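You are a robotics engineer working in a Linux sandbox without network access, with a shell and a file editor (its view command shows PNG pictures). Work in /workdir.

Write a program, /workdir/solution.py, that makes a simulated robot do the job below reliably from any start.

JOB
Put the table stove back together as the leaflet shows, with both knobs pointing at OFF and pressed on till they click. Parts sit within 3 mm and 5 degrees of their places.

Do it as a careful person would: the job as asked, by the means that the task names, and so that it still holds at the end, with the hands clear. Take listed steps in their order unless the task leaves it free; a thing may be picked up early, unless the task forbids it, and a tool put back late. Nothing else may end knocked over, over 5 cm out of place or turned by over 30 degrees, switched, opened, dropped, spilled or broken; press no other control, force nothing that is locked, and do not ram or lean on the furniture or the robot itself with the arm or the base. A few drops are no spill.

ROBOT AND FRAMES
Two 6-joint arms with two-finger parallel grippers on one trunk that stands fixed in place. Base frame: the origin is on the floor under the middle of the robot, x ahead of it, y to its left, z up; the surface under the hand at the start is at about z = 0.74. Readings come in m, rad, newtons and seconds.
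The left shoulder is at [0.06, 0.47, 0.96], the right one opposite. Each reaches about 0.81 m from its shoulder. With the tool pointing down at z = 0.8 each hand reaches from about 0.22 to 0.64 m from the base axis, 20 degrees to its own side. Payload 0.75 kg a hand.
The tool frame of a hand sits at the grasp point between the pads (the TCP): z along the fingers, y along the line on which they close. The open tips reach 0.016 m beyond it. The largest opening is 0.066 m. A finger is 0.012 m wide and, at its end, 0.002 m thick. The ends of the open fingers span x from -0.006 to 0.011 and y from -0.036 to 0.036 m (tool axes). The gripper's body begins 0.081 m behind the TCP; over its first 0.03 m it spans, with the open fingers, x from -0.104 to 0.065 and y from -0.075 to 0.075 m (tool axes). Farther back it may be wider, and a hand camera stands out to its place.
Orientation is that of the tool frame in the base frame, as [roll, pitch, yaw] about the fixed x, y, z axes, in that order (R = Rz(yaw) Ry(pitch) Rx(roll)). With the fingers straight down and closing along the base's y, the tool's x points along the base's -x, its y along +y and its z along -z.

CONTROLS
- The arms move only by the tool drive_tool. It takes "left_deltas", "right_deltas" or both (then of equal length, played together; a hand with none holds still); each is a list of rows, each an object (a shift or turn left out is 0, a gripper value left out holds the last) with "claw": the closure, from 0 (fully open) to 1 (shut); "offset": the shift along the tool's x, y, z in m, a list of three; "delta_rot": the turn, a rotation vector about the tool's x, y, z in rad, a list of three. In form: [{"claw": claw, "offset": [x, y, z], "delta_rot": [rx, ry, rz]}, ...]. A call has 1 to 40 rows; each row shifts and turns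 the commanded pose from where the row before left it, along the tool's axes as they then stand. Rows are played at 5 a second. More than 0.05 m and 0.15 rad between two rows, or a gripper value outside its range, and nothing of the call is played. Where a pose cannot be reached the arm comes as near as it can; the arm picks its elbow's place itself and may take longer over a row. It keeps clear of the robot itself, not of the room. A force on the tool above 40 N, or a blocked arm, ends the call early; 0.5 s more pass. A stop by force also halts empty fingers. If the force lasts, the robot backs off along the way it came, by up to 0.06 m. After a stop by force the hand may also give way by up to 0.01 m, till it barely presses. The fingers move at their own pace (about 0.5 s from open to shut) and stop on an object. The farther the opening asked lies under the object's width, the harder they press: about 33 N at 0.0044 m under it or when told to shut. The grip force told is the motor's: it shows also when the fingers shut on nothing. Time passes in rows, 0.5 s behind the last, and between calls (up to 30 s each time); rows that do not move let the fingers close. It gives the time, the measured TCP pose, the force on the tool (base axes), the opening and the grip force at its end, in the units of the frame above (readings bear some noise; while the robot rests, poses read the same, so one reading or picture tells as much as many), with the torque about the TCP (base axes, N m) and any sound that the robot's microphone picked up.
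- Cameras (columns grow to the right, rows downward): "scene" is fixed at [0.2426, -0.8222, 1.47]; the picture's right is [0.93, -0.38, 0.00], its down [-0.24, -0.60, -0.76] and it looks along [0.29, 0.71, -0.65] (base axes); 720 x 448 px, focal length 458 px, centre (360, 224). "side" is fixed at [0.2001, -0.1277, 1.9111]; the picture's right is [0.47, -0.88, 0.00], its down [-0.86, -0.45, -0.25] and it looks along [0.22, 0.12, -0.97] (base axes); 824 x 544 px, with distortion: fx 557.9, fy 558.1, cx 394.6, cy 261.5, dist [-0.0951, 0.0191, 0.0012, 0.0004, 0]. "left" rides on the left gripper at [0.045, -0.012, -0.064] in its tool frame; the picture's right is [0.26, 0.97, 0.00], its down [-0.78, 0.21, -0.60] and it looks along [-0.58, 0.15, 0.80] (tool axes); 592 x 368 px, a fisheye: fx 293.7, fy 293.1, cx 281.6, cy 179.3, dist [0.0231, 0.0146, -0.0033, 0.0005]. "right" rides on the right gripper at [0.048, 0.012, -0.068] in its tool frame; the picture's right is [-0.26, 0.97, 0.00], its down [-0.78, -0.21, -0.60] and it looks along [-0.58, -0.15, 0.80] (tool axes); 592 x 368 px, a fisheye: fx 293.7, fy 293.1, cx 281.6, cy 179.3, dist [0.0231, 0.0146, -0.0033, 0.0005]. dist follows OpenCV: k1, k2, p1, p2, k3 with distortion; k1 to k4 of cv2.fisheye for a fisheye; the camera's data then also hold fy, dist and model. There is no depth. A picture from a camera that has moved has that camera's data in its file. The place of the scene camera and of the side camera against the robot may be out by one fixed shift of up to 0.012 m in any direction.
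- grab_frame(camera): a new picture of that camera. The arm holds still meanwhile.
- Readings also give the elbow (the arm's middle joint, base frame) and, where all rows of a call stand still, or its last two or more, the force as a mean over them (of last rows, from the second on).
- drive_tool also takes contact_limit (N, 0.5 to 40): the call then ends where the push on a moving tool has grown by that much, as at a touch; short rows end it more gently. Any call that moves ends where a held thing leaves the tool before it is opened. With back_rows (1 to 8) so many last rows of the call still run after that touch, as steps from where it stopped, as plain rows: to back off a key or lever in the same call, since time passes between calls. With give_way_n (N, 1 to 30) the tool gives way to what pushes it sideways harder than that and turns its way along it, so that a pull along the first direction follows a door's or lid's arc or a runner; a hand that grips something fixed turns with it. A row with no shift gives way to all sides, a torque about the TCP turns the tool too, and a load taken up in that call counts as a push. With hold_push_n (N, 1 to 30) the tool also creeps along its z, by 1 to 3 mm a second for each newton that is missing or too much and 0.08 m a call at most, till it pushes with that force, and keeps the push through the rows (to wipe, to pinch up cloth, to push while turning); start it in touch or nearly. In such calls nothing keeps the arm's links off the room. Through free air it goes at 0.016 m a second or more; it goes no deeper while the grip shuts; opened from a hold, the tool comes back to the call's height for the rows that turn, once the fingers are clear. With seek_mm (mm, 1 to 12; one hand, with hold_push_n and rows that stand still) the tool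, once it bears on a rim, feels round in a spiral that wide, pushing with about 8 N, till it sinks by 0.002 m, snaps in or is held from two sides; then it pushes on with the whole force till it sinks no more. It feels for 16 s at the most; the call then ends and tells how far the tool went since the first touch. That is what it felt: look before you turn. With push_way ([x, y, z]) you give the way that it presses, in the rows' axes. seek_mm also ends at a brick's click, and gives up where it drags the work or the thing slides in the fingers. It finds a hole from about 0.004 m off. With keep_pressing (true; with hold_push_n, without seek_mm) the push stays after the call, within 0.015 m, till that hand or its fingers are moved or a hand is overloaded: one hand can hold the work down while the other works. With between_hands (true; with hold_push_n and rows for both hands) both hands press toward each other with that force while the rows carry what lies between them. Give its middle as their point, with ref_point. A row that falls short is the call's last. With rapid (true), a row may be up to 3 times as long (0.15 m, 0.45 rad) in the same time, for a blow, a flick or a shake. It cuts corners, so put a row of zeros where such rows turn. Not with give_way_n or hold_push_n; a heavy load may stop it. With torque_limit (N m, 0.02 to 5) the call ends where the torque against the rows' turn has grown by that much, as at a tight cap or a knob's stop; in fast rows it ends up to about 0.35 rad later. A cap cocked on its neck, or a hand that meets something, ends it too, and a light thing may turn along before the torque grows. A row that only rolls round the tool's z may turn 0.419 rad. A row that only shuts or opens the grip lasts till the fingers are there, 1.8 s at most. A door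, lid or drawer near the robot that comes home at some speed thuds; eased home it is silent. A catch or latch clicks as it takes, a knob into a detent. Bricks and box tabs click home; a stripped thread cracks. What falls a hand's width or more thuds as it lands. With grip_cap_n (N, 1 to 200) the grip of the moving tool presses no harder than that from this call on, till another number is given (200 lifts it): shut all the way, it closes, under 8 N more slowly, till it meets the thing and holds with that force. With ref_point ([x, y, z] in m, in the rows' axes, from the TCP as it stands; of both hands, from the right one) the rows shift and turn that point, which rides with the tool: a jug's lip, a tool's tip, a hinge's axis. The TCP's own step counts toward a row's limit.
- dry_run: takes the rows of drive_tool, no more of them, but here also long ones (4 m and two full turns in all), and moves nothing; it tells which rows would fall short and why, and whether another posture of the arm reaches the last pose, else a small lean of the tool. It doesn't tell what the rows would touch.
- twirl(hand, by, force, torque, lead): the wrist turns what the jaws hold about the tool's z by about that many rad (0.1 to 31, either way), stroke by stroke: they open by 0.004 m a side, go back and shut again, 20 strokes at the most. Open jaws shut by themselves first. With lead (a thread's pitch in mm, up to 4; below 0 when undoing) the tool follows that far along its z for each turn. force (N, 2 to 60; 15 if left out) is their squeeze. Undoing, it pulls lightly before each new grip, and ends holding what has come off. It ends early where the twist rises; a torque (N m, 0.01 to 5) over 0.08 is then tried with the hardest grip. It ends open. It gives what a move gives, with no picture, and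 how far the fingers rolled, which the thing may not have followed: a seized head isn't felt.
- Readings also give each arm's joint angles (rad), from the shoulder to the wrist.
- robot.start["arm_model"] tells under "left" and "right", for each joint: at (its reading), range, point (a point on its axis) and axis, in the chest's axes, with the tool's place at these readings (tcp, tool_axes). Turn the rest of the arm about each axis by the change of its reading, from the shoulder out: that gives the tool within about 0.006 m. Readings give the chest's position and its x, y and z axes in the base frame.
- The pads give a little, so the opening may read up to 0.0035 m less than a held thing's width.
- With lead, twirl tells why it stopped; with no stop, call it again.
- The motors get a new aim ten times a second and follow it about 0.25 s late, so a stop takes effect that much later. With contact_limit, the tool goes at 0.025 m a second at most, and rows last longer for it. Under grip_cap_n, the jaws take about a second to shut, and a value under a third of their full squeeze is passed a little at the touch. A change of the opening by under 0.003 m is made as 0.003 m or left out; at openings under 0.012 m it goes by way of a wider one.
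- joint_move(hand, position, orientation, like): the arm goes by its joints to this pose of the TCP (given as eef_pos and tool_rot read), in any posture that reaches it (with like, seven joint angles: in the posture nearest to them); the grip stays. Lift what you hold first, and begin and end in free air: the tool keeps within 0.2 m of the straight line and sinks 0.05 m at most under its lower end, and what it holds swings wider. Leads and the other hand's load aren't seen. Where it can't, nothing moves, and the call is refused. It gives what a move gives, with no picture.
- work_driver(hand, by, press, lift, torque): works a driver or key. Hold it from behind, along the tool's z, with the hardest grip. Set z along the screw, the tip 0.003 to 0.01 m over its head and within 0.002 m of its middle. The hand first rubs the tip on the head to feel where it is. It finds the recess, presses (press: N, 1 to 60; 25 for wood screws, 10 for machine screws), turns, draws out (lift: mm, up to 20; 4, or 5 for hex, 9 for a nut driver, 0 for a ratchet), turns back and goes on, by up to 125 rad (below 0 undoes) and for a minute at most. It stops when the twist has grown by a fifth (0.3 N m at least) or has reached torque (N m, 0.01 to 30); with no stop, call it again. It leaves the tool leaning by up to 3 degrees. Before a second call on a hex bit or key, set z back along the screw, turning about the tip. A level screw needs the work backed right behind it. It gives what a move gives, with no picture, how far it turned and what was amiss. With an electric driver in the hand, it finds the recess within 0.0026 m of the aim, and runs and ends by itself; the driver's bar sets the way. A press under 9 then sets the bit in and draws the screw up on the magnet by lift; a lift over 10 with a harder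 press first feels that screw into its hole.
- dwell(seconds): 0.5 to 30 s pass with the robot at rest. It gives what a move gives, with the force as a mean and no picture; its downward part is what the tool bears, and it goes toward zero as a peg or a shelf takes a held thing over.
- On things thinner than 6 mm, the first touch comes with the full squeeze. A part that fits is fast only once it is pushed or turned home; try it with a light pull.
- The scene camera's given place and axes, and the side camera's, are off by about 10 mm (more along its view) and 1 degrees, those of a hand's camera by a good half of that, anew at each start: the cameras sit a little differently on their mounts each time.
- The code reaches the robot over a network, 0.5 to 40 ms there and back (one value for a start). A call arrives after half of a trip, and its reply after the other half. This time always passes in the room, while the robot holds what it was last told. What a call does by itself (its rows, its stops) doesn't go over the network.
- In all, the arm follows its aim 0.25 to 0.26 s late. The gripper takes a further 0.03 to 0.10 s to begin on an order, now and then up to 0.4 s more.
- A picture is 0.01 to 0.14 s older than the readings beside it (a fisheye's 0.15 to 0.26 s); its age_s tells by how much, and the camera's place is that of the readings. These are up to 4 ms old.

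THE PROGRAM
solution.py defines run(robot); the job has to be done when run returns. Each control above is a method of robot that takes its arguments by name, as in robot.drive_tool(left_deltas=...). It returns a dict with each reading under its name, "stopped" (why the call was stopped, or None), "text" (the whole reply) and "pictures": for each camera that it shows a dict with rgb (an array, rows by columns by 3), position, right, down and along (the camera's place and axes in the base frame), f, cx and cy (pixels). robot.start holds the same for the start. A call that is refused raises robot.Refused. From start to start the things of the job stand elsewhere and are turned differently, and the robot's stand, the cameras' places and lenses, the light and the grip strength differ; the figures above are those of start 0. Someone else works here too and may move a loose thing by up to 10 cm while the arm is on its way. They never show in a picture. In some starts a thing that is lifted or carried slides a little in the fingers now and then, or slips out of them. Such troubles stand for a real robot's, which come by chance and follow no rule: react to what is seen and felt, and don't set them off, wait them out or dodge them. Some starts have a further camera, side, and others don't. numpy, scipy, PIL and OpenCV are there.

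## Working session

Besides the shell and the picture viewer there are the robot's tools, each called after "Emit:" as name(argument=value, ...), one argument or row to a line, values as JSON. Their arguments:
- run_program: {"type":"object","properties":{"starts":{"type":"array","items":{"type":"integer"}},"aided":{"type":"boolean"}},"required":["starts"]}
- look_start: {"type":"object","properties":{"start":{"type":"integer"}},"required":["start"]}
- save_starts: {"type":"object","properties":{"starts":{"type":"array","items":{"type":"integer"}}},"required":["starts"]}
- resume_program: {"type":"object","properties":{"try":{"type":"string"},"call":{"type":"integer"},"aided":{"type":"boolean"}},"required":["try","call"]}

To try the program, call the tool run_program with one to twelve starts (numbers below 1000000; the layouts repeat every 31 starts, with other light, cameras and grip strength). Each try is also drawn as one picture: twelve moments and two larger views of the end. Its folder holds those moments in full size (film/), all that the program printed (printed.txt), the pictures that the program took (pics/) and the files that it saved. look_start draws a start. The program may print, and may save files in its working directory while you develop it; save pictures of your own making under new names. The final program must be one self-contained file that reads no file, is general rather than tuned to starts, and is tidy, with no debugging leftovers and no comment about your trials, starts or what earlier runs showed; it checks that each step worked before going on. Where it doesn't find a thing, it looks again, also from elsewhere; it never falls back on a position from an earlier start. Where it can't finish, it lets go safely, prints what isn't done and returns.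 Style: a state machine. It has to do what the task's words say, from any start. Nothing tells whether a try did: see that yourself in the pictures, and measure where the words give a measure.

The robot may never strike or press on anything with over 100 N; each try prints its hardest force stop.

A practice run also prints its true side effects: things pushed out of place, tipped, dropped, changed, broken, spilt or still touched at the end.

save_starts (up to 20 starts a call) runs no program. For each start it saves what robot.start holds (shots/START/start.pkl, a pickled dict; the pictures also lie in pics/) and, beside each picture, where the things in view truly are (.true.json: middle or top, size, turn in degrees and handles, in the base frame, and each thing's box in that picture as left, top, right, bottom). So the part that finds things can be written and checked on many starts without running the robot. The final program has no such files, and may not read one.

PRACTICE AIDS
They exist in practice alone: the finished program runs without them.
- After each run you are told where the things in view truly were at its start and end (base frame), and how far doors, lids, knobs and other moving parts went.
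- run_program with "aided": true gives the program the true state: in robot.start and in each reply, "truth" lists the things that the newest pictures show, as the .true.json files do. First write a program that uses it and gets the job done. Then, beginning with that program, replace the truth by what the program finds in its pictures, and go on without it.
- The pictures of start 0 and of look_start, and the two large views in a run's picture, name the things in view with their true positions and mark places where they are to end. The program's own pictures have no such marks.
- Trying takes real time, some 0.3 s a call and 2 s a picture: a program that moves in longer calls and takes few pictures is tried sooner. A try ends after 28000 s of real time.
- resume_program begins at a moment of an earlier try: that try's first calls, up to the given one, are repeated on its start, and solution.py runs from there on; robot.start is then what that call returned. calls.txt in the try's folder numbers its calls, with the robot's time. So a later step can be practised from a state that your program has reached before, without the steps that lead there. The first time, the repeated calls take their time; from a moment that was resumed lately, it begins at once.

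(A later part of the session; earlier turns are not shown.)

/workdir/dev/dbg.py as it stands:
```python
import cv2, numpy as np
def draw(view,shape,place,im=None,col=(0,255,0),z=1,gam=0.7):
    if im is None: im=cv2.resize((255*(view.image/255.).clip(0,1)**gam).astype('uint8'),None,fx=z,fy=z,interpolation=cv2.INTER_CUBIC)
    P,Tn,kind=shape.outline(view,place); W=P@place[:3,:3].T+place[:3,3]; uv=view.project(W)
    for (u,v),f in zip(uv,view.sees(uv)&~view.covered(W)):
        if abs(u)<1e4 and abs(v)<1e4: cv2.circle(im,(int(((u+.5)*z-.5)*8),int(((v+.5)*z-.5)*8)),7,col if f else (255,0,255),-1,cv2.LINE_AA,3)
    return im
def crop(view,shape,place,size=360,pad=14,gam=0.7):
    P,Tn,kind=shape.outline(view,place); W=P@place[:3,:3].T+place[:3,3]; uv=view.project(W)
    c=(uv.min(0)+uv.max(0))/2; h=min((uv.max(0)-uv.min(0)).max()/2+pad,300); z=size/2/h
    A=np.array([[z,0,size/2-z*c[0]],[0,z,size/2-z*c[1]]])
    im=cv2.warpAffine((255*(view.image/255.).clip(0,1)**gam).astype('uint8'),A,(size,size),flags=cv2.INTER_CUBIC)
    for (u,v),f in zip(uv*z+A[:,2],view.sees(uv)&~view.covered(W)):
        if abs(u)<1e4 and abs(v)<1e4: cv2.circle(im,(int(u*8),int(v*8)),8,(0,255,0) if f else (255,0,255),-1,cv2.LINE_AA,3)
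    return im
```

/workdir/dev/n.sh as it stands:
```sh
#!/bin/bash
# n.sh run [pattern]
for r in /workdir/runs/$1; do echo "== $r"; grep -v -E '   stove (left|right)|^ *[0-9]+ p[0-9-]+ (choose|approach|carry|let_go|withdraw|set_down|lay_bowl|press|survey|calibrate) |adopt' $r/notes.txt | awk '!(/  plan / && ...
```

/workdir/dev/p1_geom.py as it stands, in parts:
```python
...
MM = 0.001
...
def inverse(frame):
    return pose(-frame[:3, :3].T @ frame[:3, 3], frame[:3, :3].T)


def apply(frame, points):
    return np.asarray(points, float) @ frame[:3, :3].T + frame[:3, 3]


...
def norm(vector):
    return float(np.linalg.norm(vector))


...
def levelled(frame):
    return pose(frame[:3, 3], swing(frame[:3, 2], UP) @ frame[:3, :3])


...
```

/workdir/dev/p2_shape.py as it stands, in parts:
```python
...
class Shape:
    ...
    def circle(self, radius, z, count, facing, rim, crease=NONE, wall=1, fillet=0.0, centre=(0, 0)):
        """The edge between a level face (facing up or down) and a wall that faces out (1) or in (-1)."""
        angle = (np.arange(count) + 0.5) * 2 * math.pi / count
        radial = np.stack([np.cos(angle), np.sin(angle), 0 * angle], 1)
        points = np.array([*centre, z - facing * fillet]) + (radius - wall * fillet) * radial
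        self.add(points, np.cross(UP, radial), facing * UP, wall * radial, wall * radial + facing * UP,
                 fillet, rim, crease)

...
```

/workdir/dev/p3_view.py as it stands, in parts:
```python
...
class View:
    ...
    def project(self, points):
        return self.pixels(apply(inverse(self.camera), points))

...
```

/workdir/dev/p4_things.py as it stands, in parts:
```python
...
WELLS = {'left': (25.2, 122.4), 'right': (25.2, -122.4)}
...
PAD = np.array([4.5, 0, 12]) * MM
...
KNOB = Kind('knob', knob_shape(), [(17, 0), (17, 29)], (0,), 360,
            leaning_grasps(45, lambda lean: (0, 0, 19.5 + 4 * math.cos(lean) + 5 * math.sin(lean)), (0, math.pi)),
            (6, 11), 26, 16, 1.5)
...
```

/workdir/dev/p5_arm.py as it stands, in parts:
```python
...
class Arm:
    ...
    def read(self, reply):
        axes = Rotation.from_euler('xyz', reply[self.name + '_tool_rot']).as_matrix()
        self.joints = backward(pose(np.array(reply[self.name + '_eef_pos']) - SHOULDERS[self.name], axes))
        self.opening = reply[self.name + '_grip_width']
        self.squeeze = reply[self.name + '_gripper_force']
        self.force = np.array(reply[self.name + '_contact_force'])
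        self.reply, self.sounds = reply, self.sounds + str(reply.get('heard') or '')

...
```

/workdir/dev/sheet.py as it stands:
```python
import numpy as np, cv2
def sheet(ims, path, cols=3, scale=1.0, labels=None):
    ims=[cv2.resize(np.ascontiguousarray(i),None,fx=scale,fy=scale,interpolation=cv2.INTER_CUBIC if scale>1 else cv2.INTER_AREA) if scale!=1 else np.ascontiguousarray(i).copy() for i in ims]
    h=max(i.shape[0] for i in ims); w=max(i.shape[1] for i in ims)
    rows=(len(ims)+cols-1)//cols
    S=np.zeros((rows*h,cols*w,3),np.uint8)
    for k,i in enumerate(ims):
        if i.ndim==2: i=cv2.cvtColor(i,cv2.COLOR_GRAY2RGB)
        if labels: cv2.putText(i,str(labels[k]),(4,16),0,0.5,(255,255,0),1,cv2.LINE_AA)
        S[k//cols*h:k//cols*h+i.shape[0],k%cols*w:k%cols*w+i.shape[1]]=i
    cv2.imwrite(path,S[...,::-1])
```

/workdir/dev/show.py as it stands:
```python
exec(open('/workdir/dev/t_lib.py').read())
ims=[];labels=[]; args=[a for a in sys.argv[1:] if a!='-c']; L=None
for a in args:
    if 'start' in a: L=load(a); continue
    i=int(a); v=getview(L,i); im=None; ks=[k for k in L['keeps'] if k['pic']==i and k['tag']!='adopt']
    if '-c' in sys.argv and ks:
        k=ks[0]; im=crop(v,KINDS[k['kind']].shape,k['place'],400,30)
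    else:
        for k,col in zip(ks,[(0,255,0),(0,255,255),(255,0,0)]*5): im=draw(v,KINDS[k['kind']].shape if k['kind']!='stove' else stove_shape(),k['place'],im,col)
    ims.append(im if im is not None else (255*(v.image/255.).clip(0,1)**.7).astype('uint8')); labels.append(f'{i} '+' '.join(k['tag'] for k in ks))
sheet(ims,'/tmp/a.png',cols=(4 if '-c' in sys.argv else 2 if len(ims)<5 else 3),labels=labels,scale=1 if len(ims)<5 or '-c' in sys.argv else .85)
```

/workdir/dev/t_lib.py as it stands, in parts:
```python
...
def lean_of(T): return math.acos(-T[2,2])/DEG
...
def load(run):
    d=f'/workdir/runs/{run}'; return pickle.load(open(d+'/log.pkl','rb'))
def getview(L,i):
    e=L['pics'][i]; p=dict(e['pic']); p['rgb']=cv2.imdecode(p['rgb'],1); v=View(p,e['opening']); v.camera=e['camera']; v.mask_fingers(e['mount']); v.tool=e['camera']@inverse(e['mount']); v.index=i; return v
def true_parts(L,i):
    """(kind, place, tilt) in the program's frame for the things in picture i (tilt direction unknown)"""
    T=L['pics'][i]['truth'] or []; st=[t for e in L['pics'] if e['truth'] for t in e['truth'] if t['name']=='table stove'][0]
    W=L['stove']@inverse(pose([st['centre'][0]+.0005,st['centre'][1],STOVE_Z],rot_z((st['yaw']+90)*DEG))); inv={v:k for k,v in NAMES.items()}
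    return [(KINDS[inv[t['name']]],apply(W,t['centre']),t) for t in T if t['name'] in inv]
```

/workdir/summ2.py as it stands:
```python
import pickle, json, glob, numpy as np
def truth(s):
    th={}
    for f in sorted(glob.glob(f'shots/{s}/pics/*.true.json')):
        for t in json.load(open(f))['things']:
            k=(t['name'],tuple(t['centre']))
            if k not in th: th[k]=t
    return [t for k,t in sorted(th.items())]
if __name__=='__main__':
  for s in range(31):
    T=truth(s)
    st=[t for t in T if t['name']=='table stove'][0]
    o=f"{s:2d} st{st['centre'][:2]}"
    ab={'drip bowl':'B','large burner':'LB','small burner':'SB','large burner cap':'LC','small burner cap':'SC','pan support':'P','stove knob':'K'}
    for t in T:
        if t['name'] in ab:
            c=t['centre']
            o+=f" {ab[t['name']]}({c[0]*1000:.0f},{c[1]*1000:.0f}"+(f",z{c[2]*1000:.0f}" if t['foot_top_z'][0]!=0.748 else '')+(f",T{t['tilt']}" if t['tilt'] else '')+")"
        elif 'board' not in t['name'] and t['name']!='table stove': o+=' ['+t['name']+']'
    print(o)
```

```bash
cd /workdir/dev; python - <<'E'
exec(open('t_lib.py').read())
L=load('022_start10')
for i in (21,22,23,24,25,26):
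    T=L['pics'][i]['truth']
    for t in T:
        if t['name'] in('table stove','drip bowl'): print(i,{k:t[k] for k in t if k not in('box','boxes')})
E
python show.py 022_start10 22 23 24 25; awk 'NR>=100 && NR<=135' ../runs/022_start10/calls.txt | tr '\n' ';'
```

```text
21 {'name': 'table stove', 'centre': [0.66, -0.1, 0.782], 'size': [0.47, 0.26, 0.084], 'yaw': -90.0, 'tilt': 0, 'foot_top_z': [0.74, 0.824]}
21 {'name': 'drip bowl', 'centre': [0.528, 0.289, 0.757], 'size': [0.15, 0.15, 0.019], 'yaw': -88.0, 'tilt': 0, 'foot_top_z': [0.748, 0.767]}
21 {'name': 'drip bowl', 'centre': [0.478, -0.535, 0.757], 'size': [0.15, 0.15, 0.019], 'yaw': -6.0, 'tilt': 0, 'foot_top_z': [0.748, 0.767]}
22 {'name': 'table stove', 'centre': [0.66, -0.1, 0.782], 'size': [0.47, 0.26, 0.084], 'yaw': -90.0, 'tilt': 0, 'foot_top_z': [0.74, 0.824]}
22 {'name': 'drip bowl', 'centre': [0.528, 0.289, 0.757], 'size': [0.15, 0.15, 0.019], 'yaw': -88.0, 'tilt': 0, 'foot_top_z': [0.748, 0.767]}
22 {'name': 'drip bowl', 'centre': [0.478, -0.535, 0.757], 'size': [0.15, 0.15, 0.019], 'yaw': -6.0, 'tilt': 0, 'foot_top_z': [0.748, 0.767]}
23 {'name': 'table stove', 'centre': [0.66, -0.1, 0.782], 'size': [0.47, 0.26, 0.084], 'yaw': -90.0, 'tilt': 0, 'foot_top_z': [0.74, 0.824]}
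23 {'name': 'drip bowl', 'centre': [0.523, 0.285, 0.831], 'size': [0.15, 0.15, 0.019], 'yaw': -90.0, 'tilt': 27, 'foot_top_z': [0.774, 0.887]}
23 {'name': 'drip bowl', 'centre': [0.478, -0.535, 0.757], 'size': [0.15, 0.15, 0.019], 'yaw': -6.0, 'tilt': 0, 'foot_top_z': [0.748, 0.767]}
24 {'name': 'table stove', 'centre': [0.66, -0.1, 0.782], 'size': [0.47, 0.26, 0.084], 'yaw': -90.0, 'tilt': 0, 'foot_top_z': [0.74, 0.824]}
24 {'name': 'drip bowl', 'centre': [0.675, 0.023, 0.84], 'size': [0.15, 0.15, 0.019], 'yaw': -174.0, 'tilt': 14, 'foot_top_z': [0.805, 0.874]}
24 {'name': 'drip bowl', 'centre': [0.478, -0.535, 0.757], 'size': [0.15, 0.15, 0.019], 'yaw': -6.0, 'tilt': 0, 'foot_top_z': [0.748, 0.767]}
25 {'name': 'table stove', 'centre': [0.651, -0.093, 0.782], 'size': [0.47, 0.26, 0.084], 'yaw': -88.0, 'tilt': 0, 'foot_top_z': [0.74, 0.824]}
25 {'name': 'drip bowl', 'centre': [0.674, 0.029, 0.8], 'size': [0.15, 0.15, 0.019], 'yaw': -174.0, 'tilt': 0, 'foot_top_z': [0.791, 0.81]}
25 {'name': 'drip bowl', 'centre': [0.478, -0.535, 0.757], 'size': [0.15, 0.15, 0.019], 'yaw': -6.0, 'tilt': 0, 'foot_top_z': [0.748, 0.767]}
26 {'name': 'table stove', 'centre': [0.651, -0.093, 0.782], 'size': [0.47, 0.26, 0.084], 'yaw': -88.0, 'tilt': 0, 'foot_top_z': [0.74, 0.824]}
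26 {'name': 'drip bowl', 'centre': [0.674, 0.029, 0.8], 'size': [0.15, 0.15, 0.019], 'yaw': -174.0, 'tilt': 0, 'foot_top_z': [0.791, 0.81]}
26 {'name': 'drip bowl', 'centre': [0.478, -0.535, 0.757], 'size': [0.15, 0.15, 0.019], 'yaw': -6.0, 'tilt': 0, 'foot_top_z': [0.748, 0.767]}
100 181.2 s dwell;101 181.3 s grab_frame;102 182.9 s drive_tool;103 184.6 s drive_tool;104 185.5 s drive_tool;105 187.1 s drive_tool;106 190.2 s drive_tool;107 191.2 s dwell;108 191.3 s grab_frame;109 193.0 s drive_tool;110 197.3 s drive_tool;111 198.6 s drive_tool;112 199.6 s drive_tool;113 200.6 s dwell;114 200.6 s grab_frame;115 202.2 s drive_tool;116 203.4 s drive_tool;117 204.5 s drive_tool;118 205.7 s drive_tool;119 207.2 s drive_tool;120 208.3 s drive_tool;121 209.5 s drive_tool;122 210.4 s drive_tool;123 212.1 s drive_tool;124 213.9 s drive_tool;125 215.6 s drive_tool;126 216.5 s drive_tool;127 217.6 s dwell;128 217.6 s grab_frame;129 218.6 s drive_tool;130 222.4 s drive_tool;131 223.3 s drive_tool;132 224.3 s dwell;133 224.4 s grab_frame;134 229.2 s drive_tool;135 230.2 s drive_tool;
```

View /tmp/a.png

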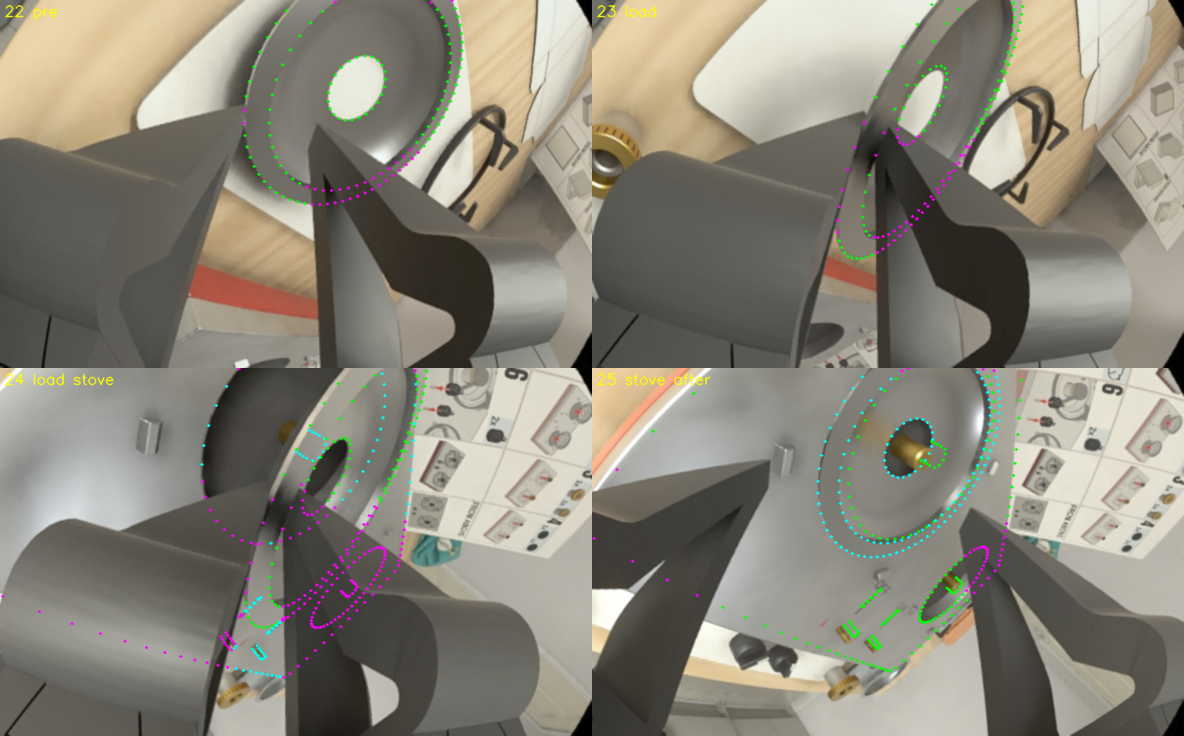

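```bash
cd /workdir/dev; python - <<'E'
exec(open('t_lib.py').read())
L=load('022_start10')
# rectify views onto the stove top
ims=[]
for i,z in ((3,0),(5,0),(10,0),(24,0)):
    v=getview(L,i); S=L['stove']
    xs=np.arange(140,-140,-.5); ys=np.arange(240,-240,-.5)
    P=np.stack(np.meshgrid(xs,ys,[z],indexing='ij'),-1)[:,:,0]*MM
    px=v.project(apply(S,P)).astype(np.float32)
    im=cv2.remap(v.image,px,None,cv2.INTER_LINEAR).clip(0,255).astype('uint8')
    for w in WELLS.values():
        for r in (87,100): cv2.circle(im,(int((240-w[1])*2),int((140-w[0])*2)),2*r,(0,255,0),1)
    ims.append(im)
sheet(ims,'/tmp/a.png',cols=2,scale=.75)
E
```

```text
(no output)
```

View /tmp/a.png

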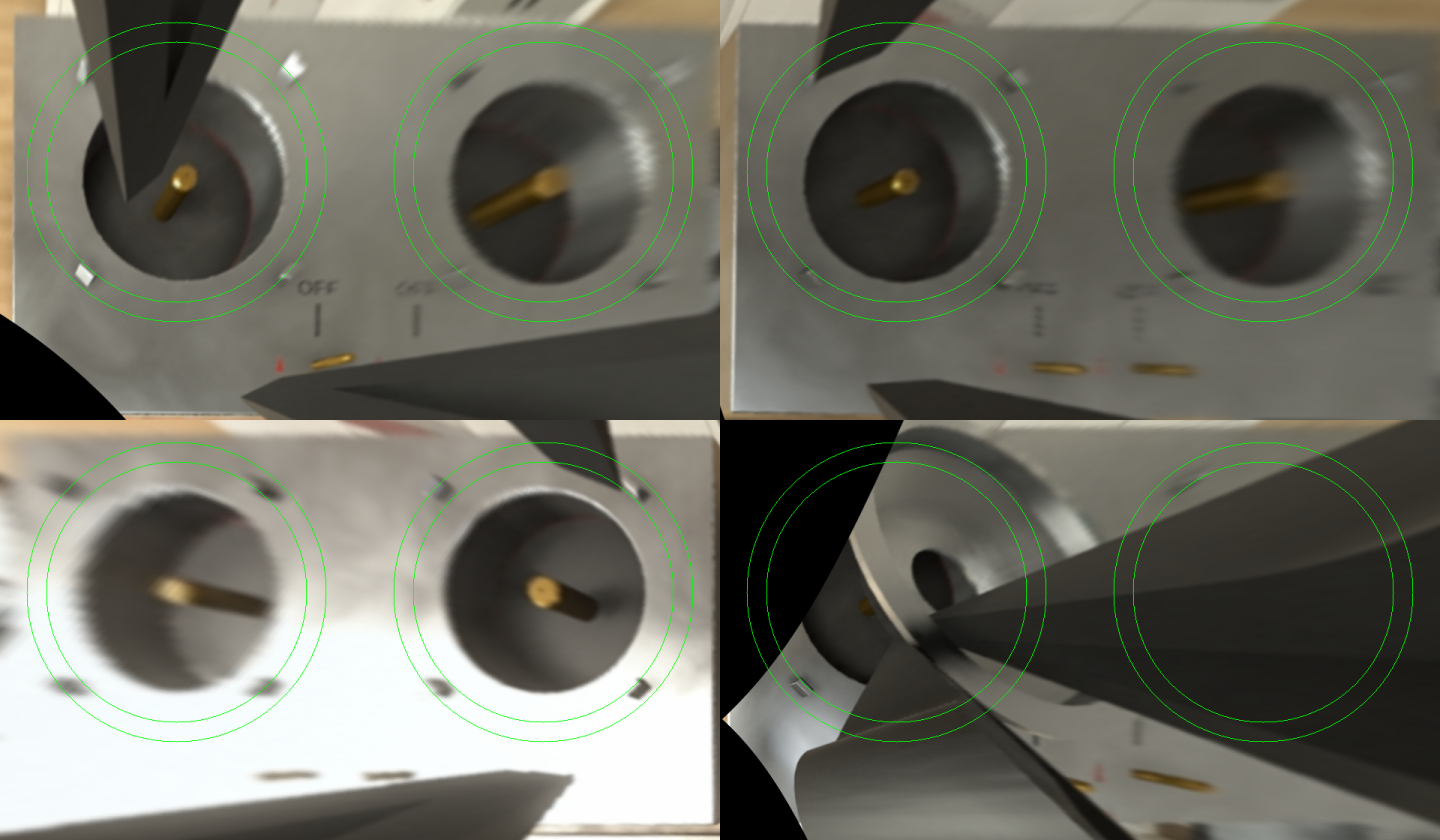

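```bash
cd /workdir/runs; cat 02[12]_start*/notes.txt | grep -o 'stove q.*' | sed 's/stove q//' | tr -d '[]' | tr '/' ' ' | python -c "
import sys,numpy as np
a=np.array([[float(x) for x in l.split()] for l in sys.stdin]); print(len(a))
np.set_printoptions(suppress=True,precision=2,linewidth=150)
print('q',np.percentile(a[:,0],[0,1,3,5,10,25,50,90])); print('met',np.percentile(a[:,1],[0,1,3,5,10,25,50,90])); print('off',np.percentile(np.hypot(a[:,2],a[:,3]),[50,90,97,100]),np.percentile(abs(a[:,4]),[50,90,97,100]))
print(a[a[:,0].argsort()[:14]])"; cd ../dev; cat t_plan.py; ./n.sh '022_start17' | tail -32
```

```text
180
q [0.39 0.43 0.52 0.62 0.75 0.85 0.9  1.  ]
met [ 5.    8.    9.    9.95 11.   16.75 25.   53.  ]
off [0.51 1.02 1.33 2.  ] [0.3 0.9 1.2 1.4]
[[ 0.39 22.    0.4  -1.1   0.2 ]
 [ 0.41 17.   -0.5  -0.3  -1.3 ]
 [ 0.44 15.   -0.5   0.3  -0.8 ]
 [ 0.48 26.   -2.   -0.1  -1.1 ]
 [ 0.49 72.   -0.6   1.   -0.8 ]
 [ 0.51 25.   -0.9  -0.3  -1.  ]
 [ 0.53 23.   -0.2   0.5  -0.5 ]
 [ 0.57 17.   -0.3  -0.3   0.7 ]
 [ 0.59 27.   -0.1   0.4  -0.9 ]
 [ 0.62 15.    0.2  -0.3   0.4 ]
 [ 0.63 34.    0.1  -0.7  -0.1 ]
 [ 0.63 19.   -0.6  -0.    0.4 ]
 [ 0.64 23.    0.2  -0.5  -0.5 ]
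 [ 0.66 21.   -0.4  -0.1   0.1 ]]
exec(open('/workdir/dev/t_lib.py').read())
rng=np.random.default_rng(1)
for s in map(int,sys.argv[1:]):
    arms=[FakeArm(n,rng.normal(size=17)*ERROR_SIZES*.8) for n in ('left','right')]
    r=true_room(s); o=f'{s:2d}'; t0=time.time()
    for p in r.parts:
        pl=r.plan(arms,p)
        if pl and not pl.final:
            o+=f' [{pl.cost:.1f} {lean_of(pl.start@pl.take):.0f}>{lean_of(pl.goal@pl.give):.0f}]'; p.place=pl.goal; pl=r.plan(arms,p)
        o+=f' {pl.arm.name[0]}{pl.cost:.1f}/{lean_of(pl.goal@pl.give):.0f}' if pl else ' NONE'
        if pl and pl.goal[2,3]>p.seat(r.stove)[2,3]+.001: o+=f'+{(pl.goal[2,3]-p.seat(r.stove)[2,3])*1000:.0f}'
        p.place=p.seat(r.stove)
    print(o,f'{time.time()-t0:.1f}s')
p61 closed 8.1 28 [-1.9 -1.6 -3.]
p62 load w 7.7 q0.90/26 [4.5 -0.2 -1.5 -3.8 -115.8] TRUE [0.7 0.6 3.3] tilt 2 yaw 35 z -37
p63 load w 7.7 q0.72/21 [0. -0.3 0. -15.7 9.5] TRUE [0.6 0.5 3.4] tilt 6 yaw 0 z 33
p63 stove q0.88/15 [0.9 -0.3 0.3]
p63 down [-0.3 -0.4 -0.1] (-1.1,0.6,12.4)F0 (-0.7,0.6,11.0)F3 (0.4,-0.8,5.8)F1 (0.4,-0.1,2.1)F4
p63 press [-5.9 -7. 33.4] 31 False
p64 stove q0.90/35 [1. -0.2 0.1]
p64 after q0.88/56 [-0.5 -0.4 -0.4] tilt 1.4 yaw -0.2 TRUE [0.4 0.4 1.] tilt 0 yaw 0 z 3
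p64 plan right cost 0.09 lean 0>0 final True
p65 pre right knob s0.61 q0.78/50 at [-92.6 -36.1 6.3] tilt 4 moved [4.4 -3. -9.3]
p65 plan right cost 0.12 lean 0>0 final True
p65 take right knob
p65 TROUBLE the fingers met something
p65 recover right knob
p65 find right knob
p67 plan right cost 0.09 lean 0>0 final True
p68 pre right knob s0.61 q0.78/50 at [-95.2 -33.4 15.2] tilt 2 moved [0.9 -0.2 -2.3]
p68 plan right cost 0.10 lean 0>0 final True
p68 take right knob
p68 closed 8.1 28 [-0.6 0.5 -2.6]
p68 !! right None snap
p68 press [-2.8 -1.3 26.9] 15 True
p69 stove q0.92/35 [1. -0.2 0.3]
p69 after q0.80/51 [-0.3 -0.2 -1.2] tilt 1.5 yaw -1.1 TRUE [1.4 0.4 -0.] tilt 0 yaw -1 z 1
p69 inspect None
p71 inspect left small cap s0.66 q0.85/44 at [25.4 123.3 18.5] tilt 1 moved [-1.2 0.7 0.9]
p71 inspect left pan support s0.80 q0.85/241 at [24.9 122.2 20.5] tilt 0 moved [-0.6 0.3 0.5]
p71 inspect left knob s0.66 q0.73/94 at [-96.5 32.8 15.6] tilt 1 moved [0.6 -0.3 -0.7]
p73 inspect right large cap s0.51 q0.65/34 at [25.4 -123.6 19.2] tilt 3 moved [-0.4 -0.6 1.2]
p73 inspect right pan support s0.79 q0.84/234 at [25.3 -122. 20.4] tilt 0 moved [0. -0.7 -0.6]
p73 inspect right knob s0.70 q0.86/55 at [-96.5 -33.2 16.5] tilt 2 moved [0.3 -0.1 1.7]
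p73 finish None
```

```bash
cd /workdir/dev; grep -h -B1 -A0 'load' ../runs/02[12]_start*/notes.txt >/dev/null; for r in ../runs/02[12]_start*; do awk -v r=$(basename $r) '/ take /{k=$4" "$5} /load w/ && k~/knob/{print r, k, $2, $5,$6,$7,$8,$9,$10,$11,$12,$13,$14,$15,$16,$17,$18,$19}' $r/notes.txt; done | sed -E 's/\[ /[/g; s/ \]/]/g' | awk '{split($6,a,"/"); if (a[2]<34) print}' | cut -c1-130; python show.py 022_start17 62 63 022_start7 57 58 022_start11 62 63 022_start6 64 65 -c
```

```text
021_start1 left knob p62 8.0 q0.75/33 [0.7 0.2 -0.3 7.2 -3.5 4.] TRUE [0.9 0.5 0.3] tilt
021_start1 right knob p65 8.0 q1.00/27 [5.7 -0.2 0.7 -29.9 -90. -2.1] TRUE [0.9 0.2 0.] tilt
021_start1 right knob p66 8.0 q1.00/27 [0.1 0.5 -1. -8.4 10.5 0.] TRUE [1.5 -0.2 0.2]
021_start2 right knob p66 7.8 q0.96/24 [4.5 -0.3 -1.1 -21.5 -98.3 -1.6] TRUE [0.5 -0.3 0.8] tilt
021_start2 right knob p67 7.8 q0.92/23 [0.1 -0.2 -0.4 5.1 0.4 -0.] TRUE [1.5 0.3 1.5] tilt
022_start11 left knob p62 7.7 q0.62/26 [4.6 0.3 1.7 16.3 -298.3] TRUE [3.7 -2. -2.4] tilt 0
022_start11 left knob p68 7.7 q0.55/24 [5.9 -0.2 -1.8 -10.8 -292.3] TRUE [2.6 -1.3 1.2] tilt 0
022_start11 right knob p76 8.0 q0.96/27 [2. -0.1 -1.1 -13.2 15.7] TRUE [0.8 0.2 0.4] tilt 1 yaw
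022_start11 right knob p77 7.7 q0.93/27 [0.4 0.1 -0.6 1.8 -0.1] TRUE [-0. 0.8 0.9] tilt 1 yaw
022_start14 left knob p58 7.8 q0.96/26 [5.5 0.3 -0.7 22.7 -90.7] TRUE [1.2 0.5 1.2] tilt 1 yaw
022_start14 left knob p59 7.8 q0.83/24 [1.6 0. -4.4 -13.9 10.5] TRUE [-0.1 -0.1 5.1] tilt 5 yaw
022_start15 left knob p59 7.8 q0.66/33 [0.6 0.4 -2.3 13.2 16.3] TRUE [-0.6 0. -1.7] tilt 6 yaw
022_start17 right knob p62 7.7 q0.90/26 [4.5 -0.2 -1.5 -3.8 -115.8] TRUE [0.7 0.6 3.3] tilt 2 yaw
022_start17 right knob p63 7.7 q0.72/21 [0. -0.3 0. -15.7 9.5] TRUE [0.6 0.5 3.4] tilt 6 yaw
022_start6 left knob p56 7.8 q0.76/32 [0.4 0. -0.2 -0.1 10.1] TRUE [0.8 1.5 0.7] tilt 0 yaw
022_start7 left knob p56 7.7 q0.73/24 [4.7 -0.6 1.1 12.8 -295.] TRUE [3. -1.7 -1.9] tilt
022_start7 left knob p60 7.7 q0.85/28 [3.3 -0.7 -1.4 -0.1 -113.4] TRUE [-0.2 0.5 0.1] tilt 1 yaw
022_start7 left knob p61 7.7 q0.94/31 [0.1 0.7 -0.1 -6.3 145.8] TRUE [-0.2 0.1 -0.2] tilt 6 yaw
022_start8 left knob p55 7.8 q1.00/30 [3.6 -0. 0.7 6.5 30.3] TRUE [0.7 -0.8 0.9] tilt 3
022_start8 left knob p56 7.8 q0.87/27 [-0.3 0.7 -0.8 -2.9 -6.] TRUE [0.4 -0.2 0.5] tilt 0
022_start8 right knob p59 7.8 q0.94/33 [3.6 0.5 0.7 5.3 15.2] TRUE [0.9 0.1 -0.2] tilt 0
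```

```bash
cd /workdir/dev; python show.py 022_start17 61 62 63 022_start7 55 56 022_start14 57 58 59 022_start8 54 55 022_start11 61 62 -c; ./n.sh '022_start14' | grep -A8 'pre left knob'
```

```text
p57 pre left knob s0.64 q0.80/51 at [-195.9 30.7 -45.6] tilt 1 moved [-0.2 -0.6 0.2]
p57 plan left cost 0.27 lean 15>15 final True
p57 take left knob
p57 closed 7.8 32 [0.5 0.6 -1.4]
p58 load w 7.8 q0.96/26 [5.5 0.3 -0.7 22.7 -90.7] TRUE [1.2 0.5 1.2] tilt 1 yaw -35 z -21
p59 load w 7.8 q0.83/24 [1.6 0. -4.4 -13.9 10.5] TRUE [-0.1 -0.1 5.1] tilt 5 yaw 1 z 34
p59 stove q0.86/32 [-0.1 -0. 0.2]
p59 down [1.2 -2.7 1.6] (1.3,-0.5,15.0)F-1 (2.3,0.4,12.8)F2 (1.9,1.1,7.4)F2 (2.3,0.3,5.8)F1 (2.1,0.5,0.1)F3
p59 !! left None snap
```

View /tmp/a.png

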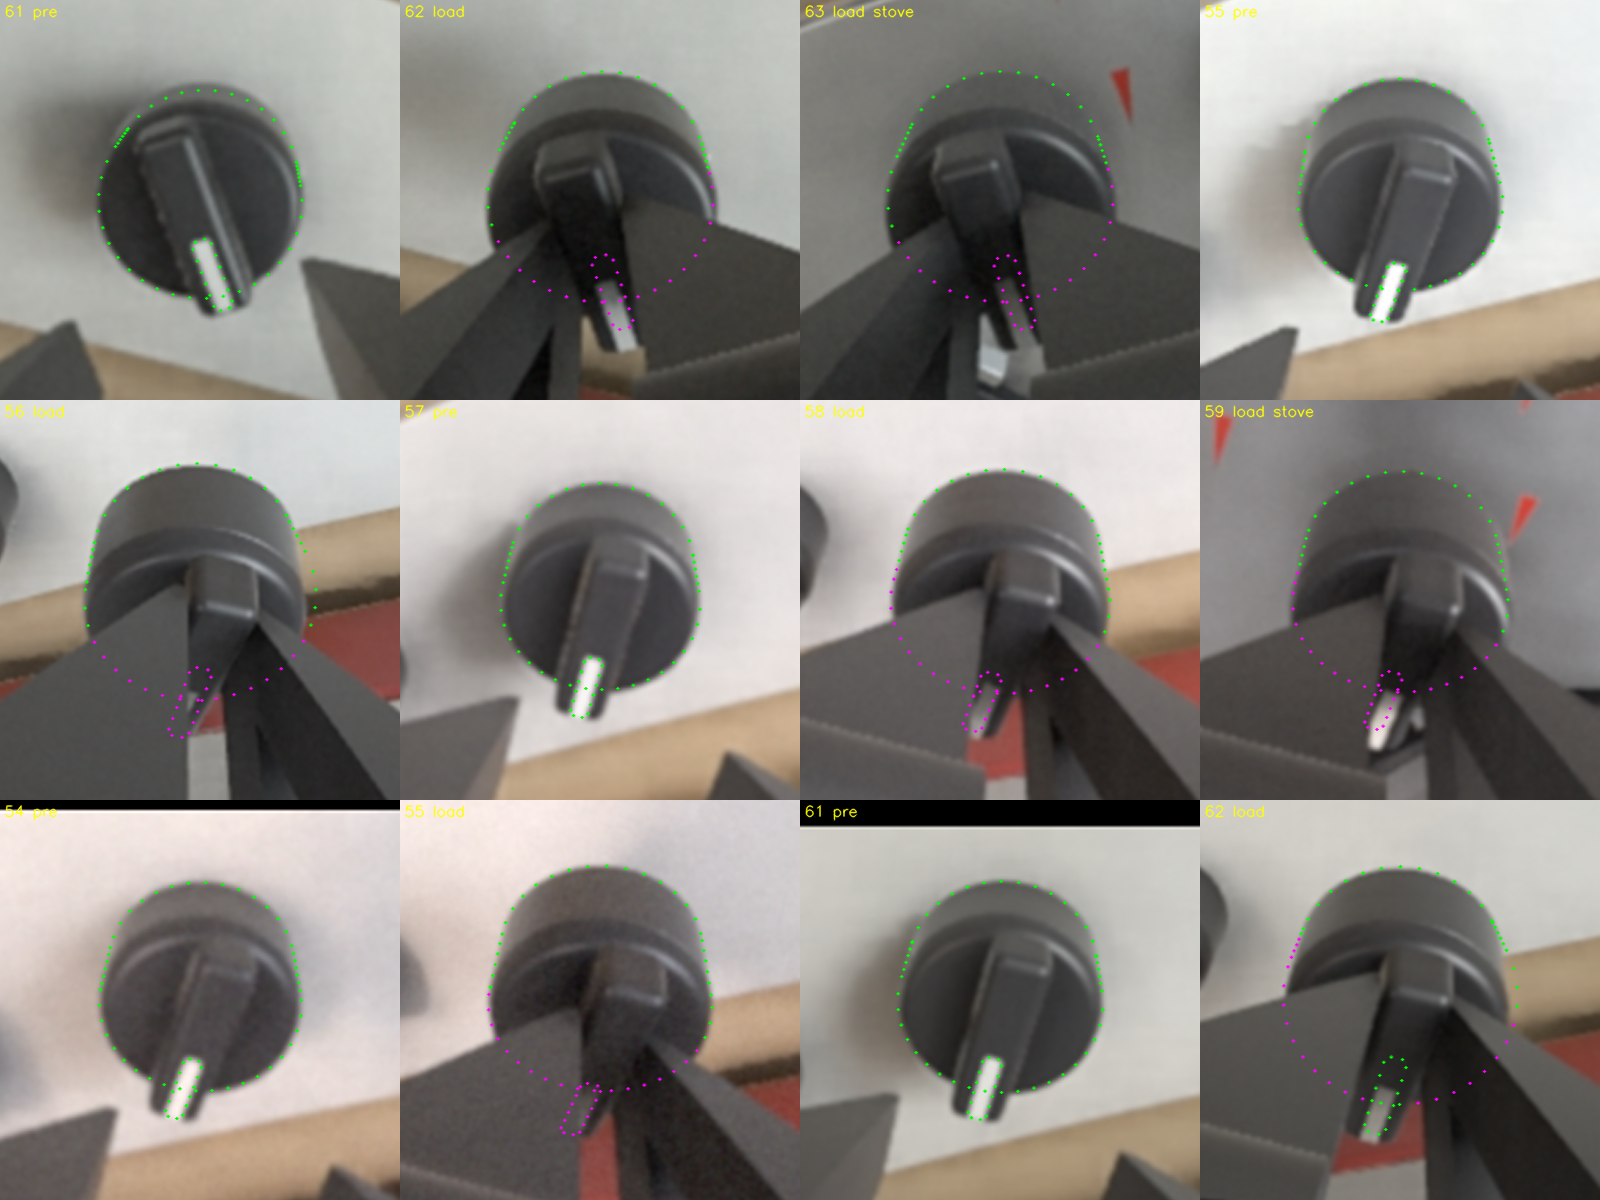

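```bash
cd /workdir/dev; cat > t_knob.py <<'E'
exec(open('/workdir/dev/t_lib.py').read())
for run in sorted(glob.glob('runs/'+sys.argv[1]+'_start*')):
    run=run.split('/')[1]; L=load(run); K=[k for k in L['keeps'] if k['kind']=='knob' and k['tag'] in('pre','load')]
    for a,b in zip(K,K[1:]):
        if a['tag']=='pre' and b['tag']=='load':
            def tr(k):
                c=apply(k['place'],KNOB.middle); return min([(p,t) for kk,p,t in true_parts(L,k['pic']) if kk is KNOB],key=lambda x:norm(x[0]-c))
            (pa,ta),(pb,tb)=tr(a),tr(b); R=levelled(a['place'])[:3,:3]
            tool=L['pics'][b['pic']]['camera']@inverse(L['pics'][b['pic']]['mount'])
            print(run[4:],a['pic'],L['pics'][b['pic']]['arm'][0],'hd',int(np.sign(-tool[:3,0]@R[:,0])),f'lean {lean_of(tool):.0f}','pre-true',R.T@(apply(a['place'],KNOB.middle)-pa)*1000,'moved',R.T@(pb-pa)*1000,'pad-true',R.T@(apply(tool,PAD)-pb)*1000,'tilt',tb['tilt'],'dyaw',tb['yaw']-ta['yaw'])
E
python t_knob.py '02[12]'
```

```text
start1 60 l hd 1 lean 14 pre-true [-0.6  0.1 -0.3] moved [-3.3  5.  35. ] pad-true [-4.1  0.  11.3] tilt 1 dyaw 1.0
start1 64 r hd 1 lean 14 pre-true [0.1 0.1 0.1] moved [-2.1 -4.7 33. ] pad-true [-3.1  0.1 11.5] tilt 2 dyaw -1.0
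start2 61 l hd 1 lean 36 pre-true [-0.6 -0.7  1.3] moved [ 2.2  0.4 44. ] pad-true [-1.8 -0.8 12.5] tilt 0 dyaw -1.0
start2 65 r hd 1 lean 15 pre-true [ 0.1 -0.   0.9] moved [ 1.1 -2.  43. ] pad-true [-3.   0.3 11.2] tilt 1 dyaw -1.0
start5 57 l hd 1 lean 14 pre-true [-0.   0.2  0.4] moved [-2.3  3.3 40. ] pad-true [-0.   0.3 11.6] tilt 2 dyaw 1.0
start5 61 r hd 1 lean 15 pre-true [-0.  -0.   1.1] moved [-3.8 -3.4 41. ] pad-true [ 0.8  0.8 11.7] tilt 1 dyaw 1.0
start11 61 l hd 1 lean 15 pre-true [-0.7 -0.7  0.7] moved [ 4.7  2.  41. ] pad-true [-6.5 -0.  12. ] tilt 0 dyaw 2.0
start11 67 l hd 1 lean 14 pre-true [-0.2 -0.   1.2] moved [ 5.1  4.9 40. ] pad-true [-5.9 -0.2 11.8] tilt 0 dyaw 1.0
start11 71 l hd 1 lean 14 pre-true [-0.5  0.5  0.5] moved [-2.8  4.1 37. ] pad-true [-1.2 -0.5 11.4] tilt 2 dyaw 1.0
start11 75 r hd 1 lean 15 pre-true [-0.4 -0.2  0.8] moved [ 0.8 -4.2 44. ] pad-true [-2.3  0.3 11.5] tilt 1 dyaw -1.0
start14 57 l hd 1 lean 15 pre-true [-0.2 -0.5  0.4] moved [ 1.6  1.2 40. ] pad-true [-3.5 -0.9 11.5] tilt 1 dyaw 0.0
start14 64 r hd 1 lean 15 pre-true [-0.6 -0.7  0.9] moved [-1.  -1.7 41. ] pad-true [-0.9  0.3 11.2] tilt 1 dyaw 0.0
start15 57 l hd 1 lean 10 pre-true [ 0.4 -0.9  1.3] moved [ 1.7  1.1 43. ] pad-true [-2.4  0.  11.9] tilt 1 dyaw 1.0
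start15 61 r hd 1 lean 35 pre-true [-1.1 -0.8  0.7] moved [ 0.2 -1.4 43. ] pad-true [-3.2  0.3 12.6] tilt 1 dyaw 0.0
start17 57 l hd 1 lean 24 pre-true [ 0.1 -0.9  1.2] moved [-2.5  2.  40. ] pad-true [-0.2 -0.5 12.1] tilt 1 dyaw 2.0
start17 61 r hd 1 lean 3 pre-true [ 1.6 -0.9 -2.3] moved [-4.3 -4.3 24. ] pad-true [-0.2  0.1 11.2] tilt 2 dyaw -1.0
start6 54 l hd 1 lean 1 pre-true [ 2.7 -1.5 -0.6] moved [-5.   0.3 36. ] pad-true [ 3.3 -1.5 10.5] tilt 2 dyaw -1.0
start6 58 r hd 1 lean 4 pre-true [-0.8 -2.4 -0.7] moved [-0.5 -5.8 33. ] pad-true [-2.9 -1.4  9.9] tilt 1 dyaw -2.0
start7 55 l hd 1 lean 15 pre-true [-0.1 -0.4  2. ] moved [ 4.6  2.1 42. ] pad-true [-5.5 -0.2 11.9] tilt 1 dyaw 0.0
start7 59 l hd 1 lean 15 pre-true [ 0.3 -0.6  1.8] moved [ 0.8  0.6 42. ] pad-true [-1.  -0.  12.5] tilt 1 dyaw 1.0
start7 63 r hd 1 lean 10 pre-true [-0.7  0.2  0.2] moved [-1.4 -0.3 41. ] pad-true [-3.1 -0.6 11.9] tilt 0 dyaw -1.0
start8 54 l hd 1 lean 14 pre-true [-0.4  0.6 -0.5] moved [-4.3  4.3 33. ] pad-true [ 0.1  0.1 11.4] tilt 3 dyaw 0.0
start8 58 r hd 1 lean 10 pre-true [ 0.4 -0.5  0.3] moved [ 1.9 -2.5 41. ] pad-true [-2.9  0.1 11.1] tilt 0 dyaw -1.0
```

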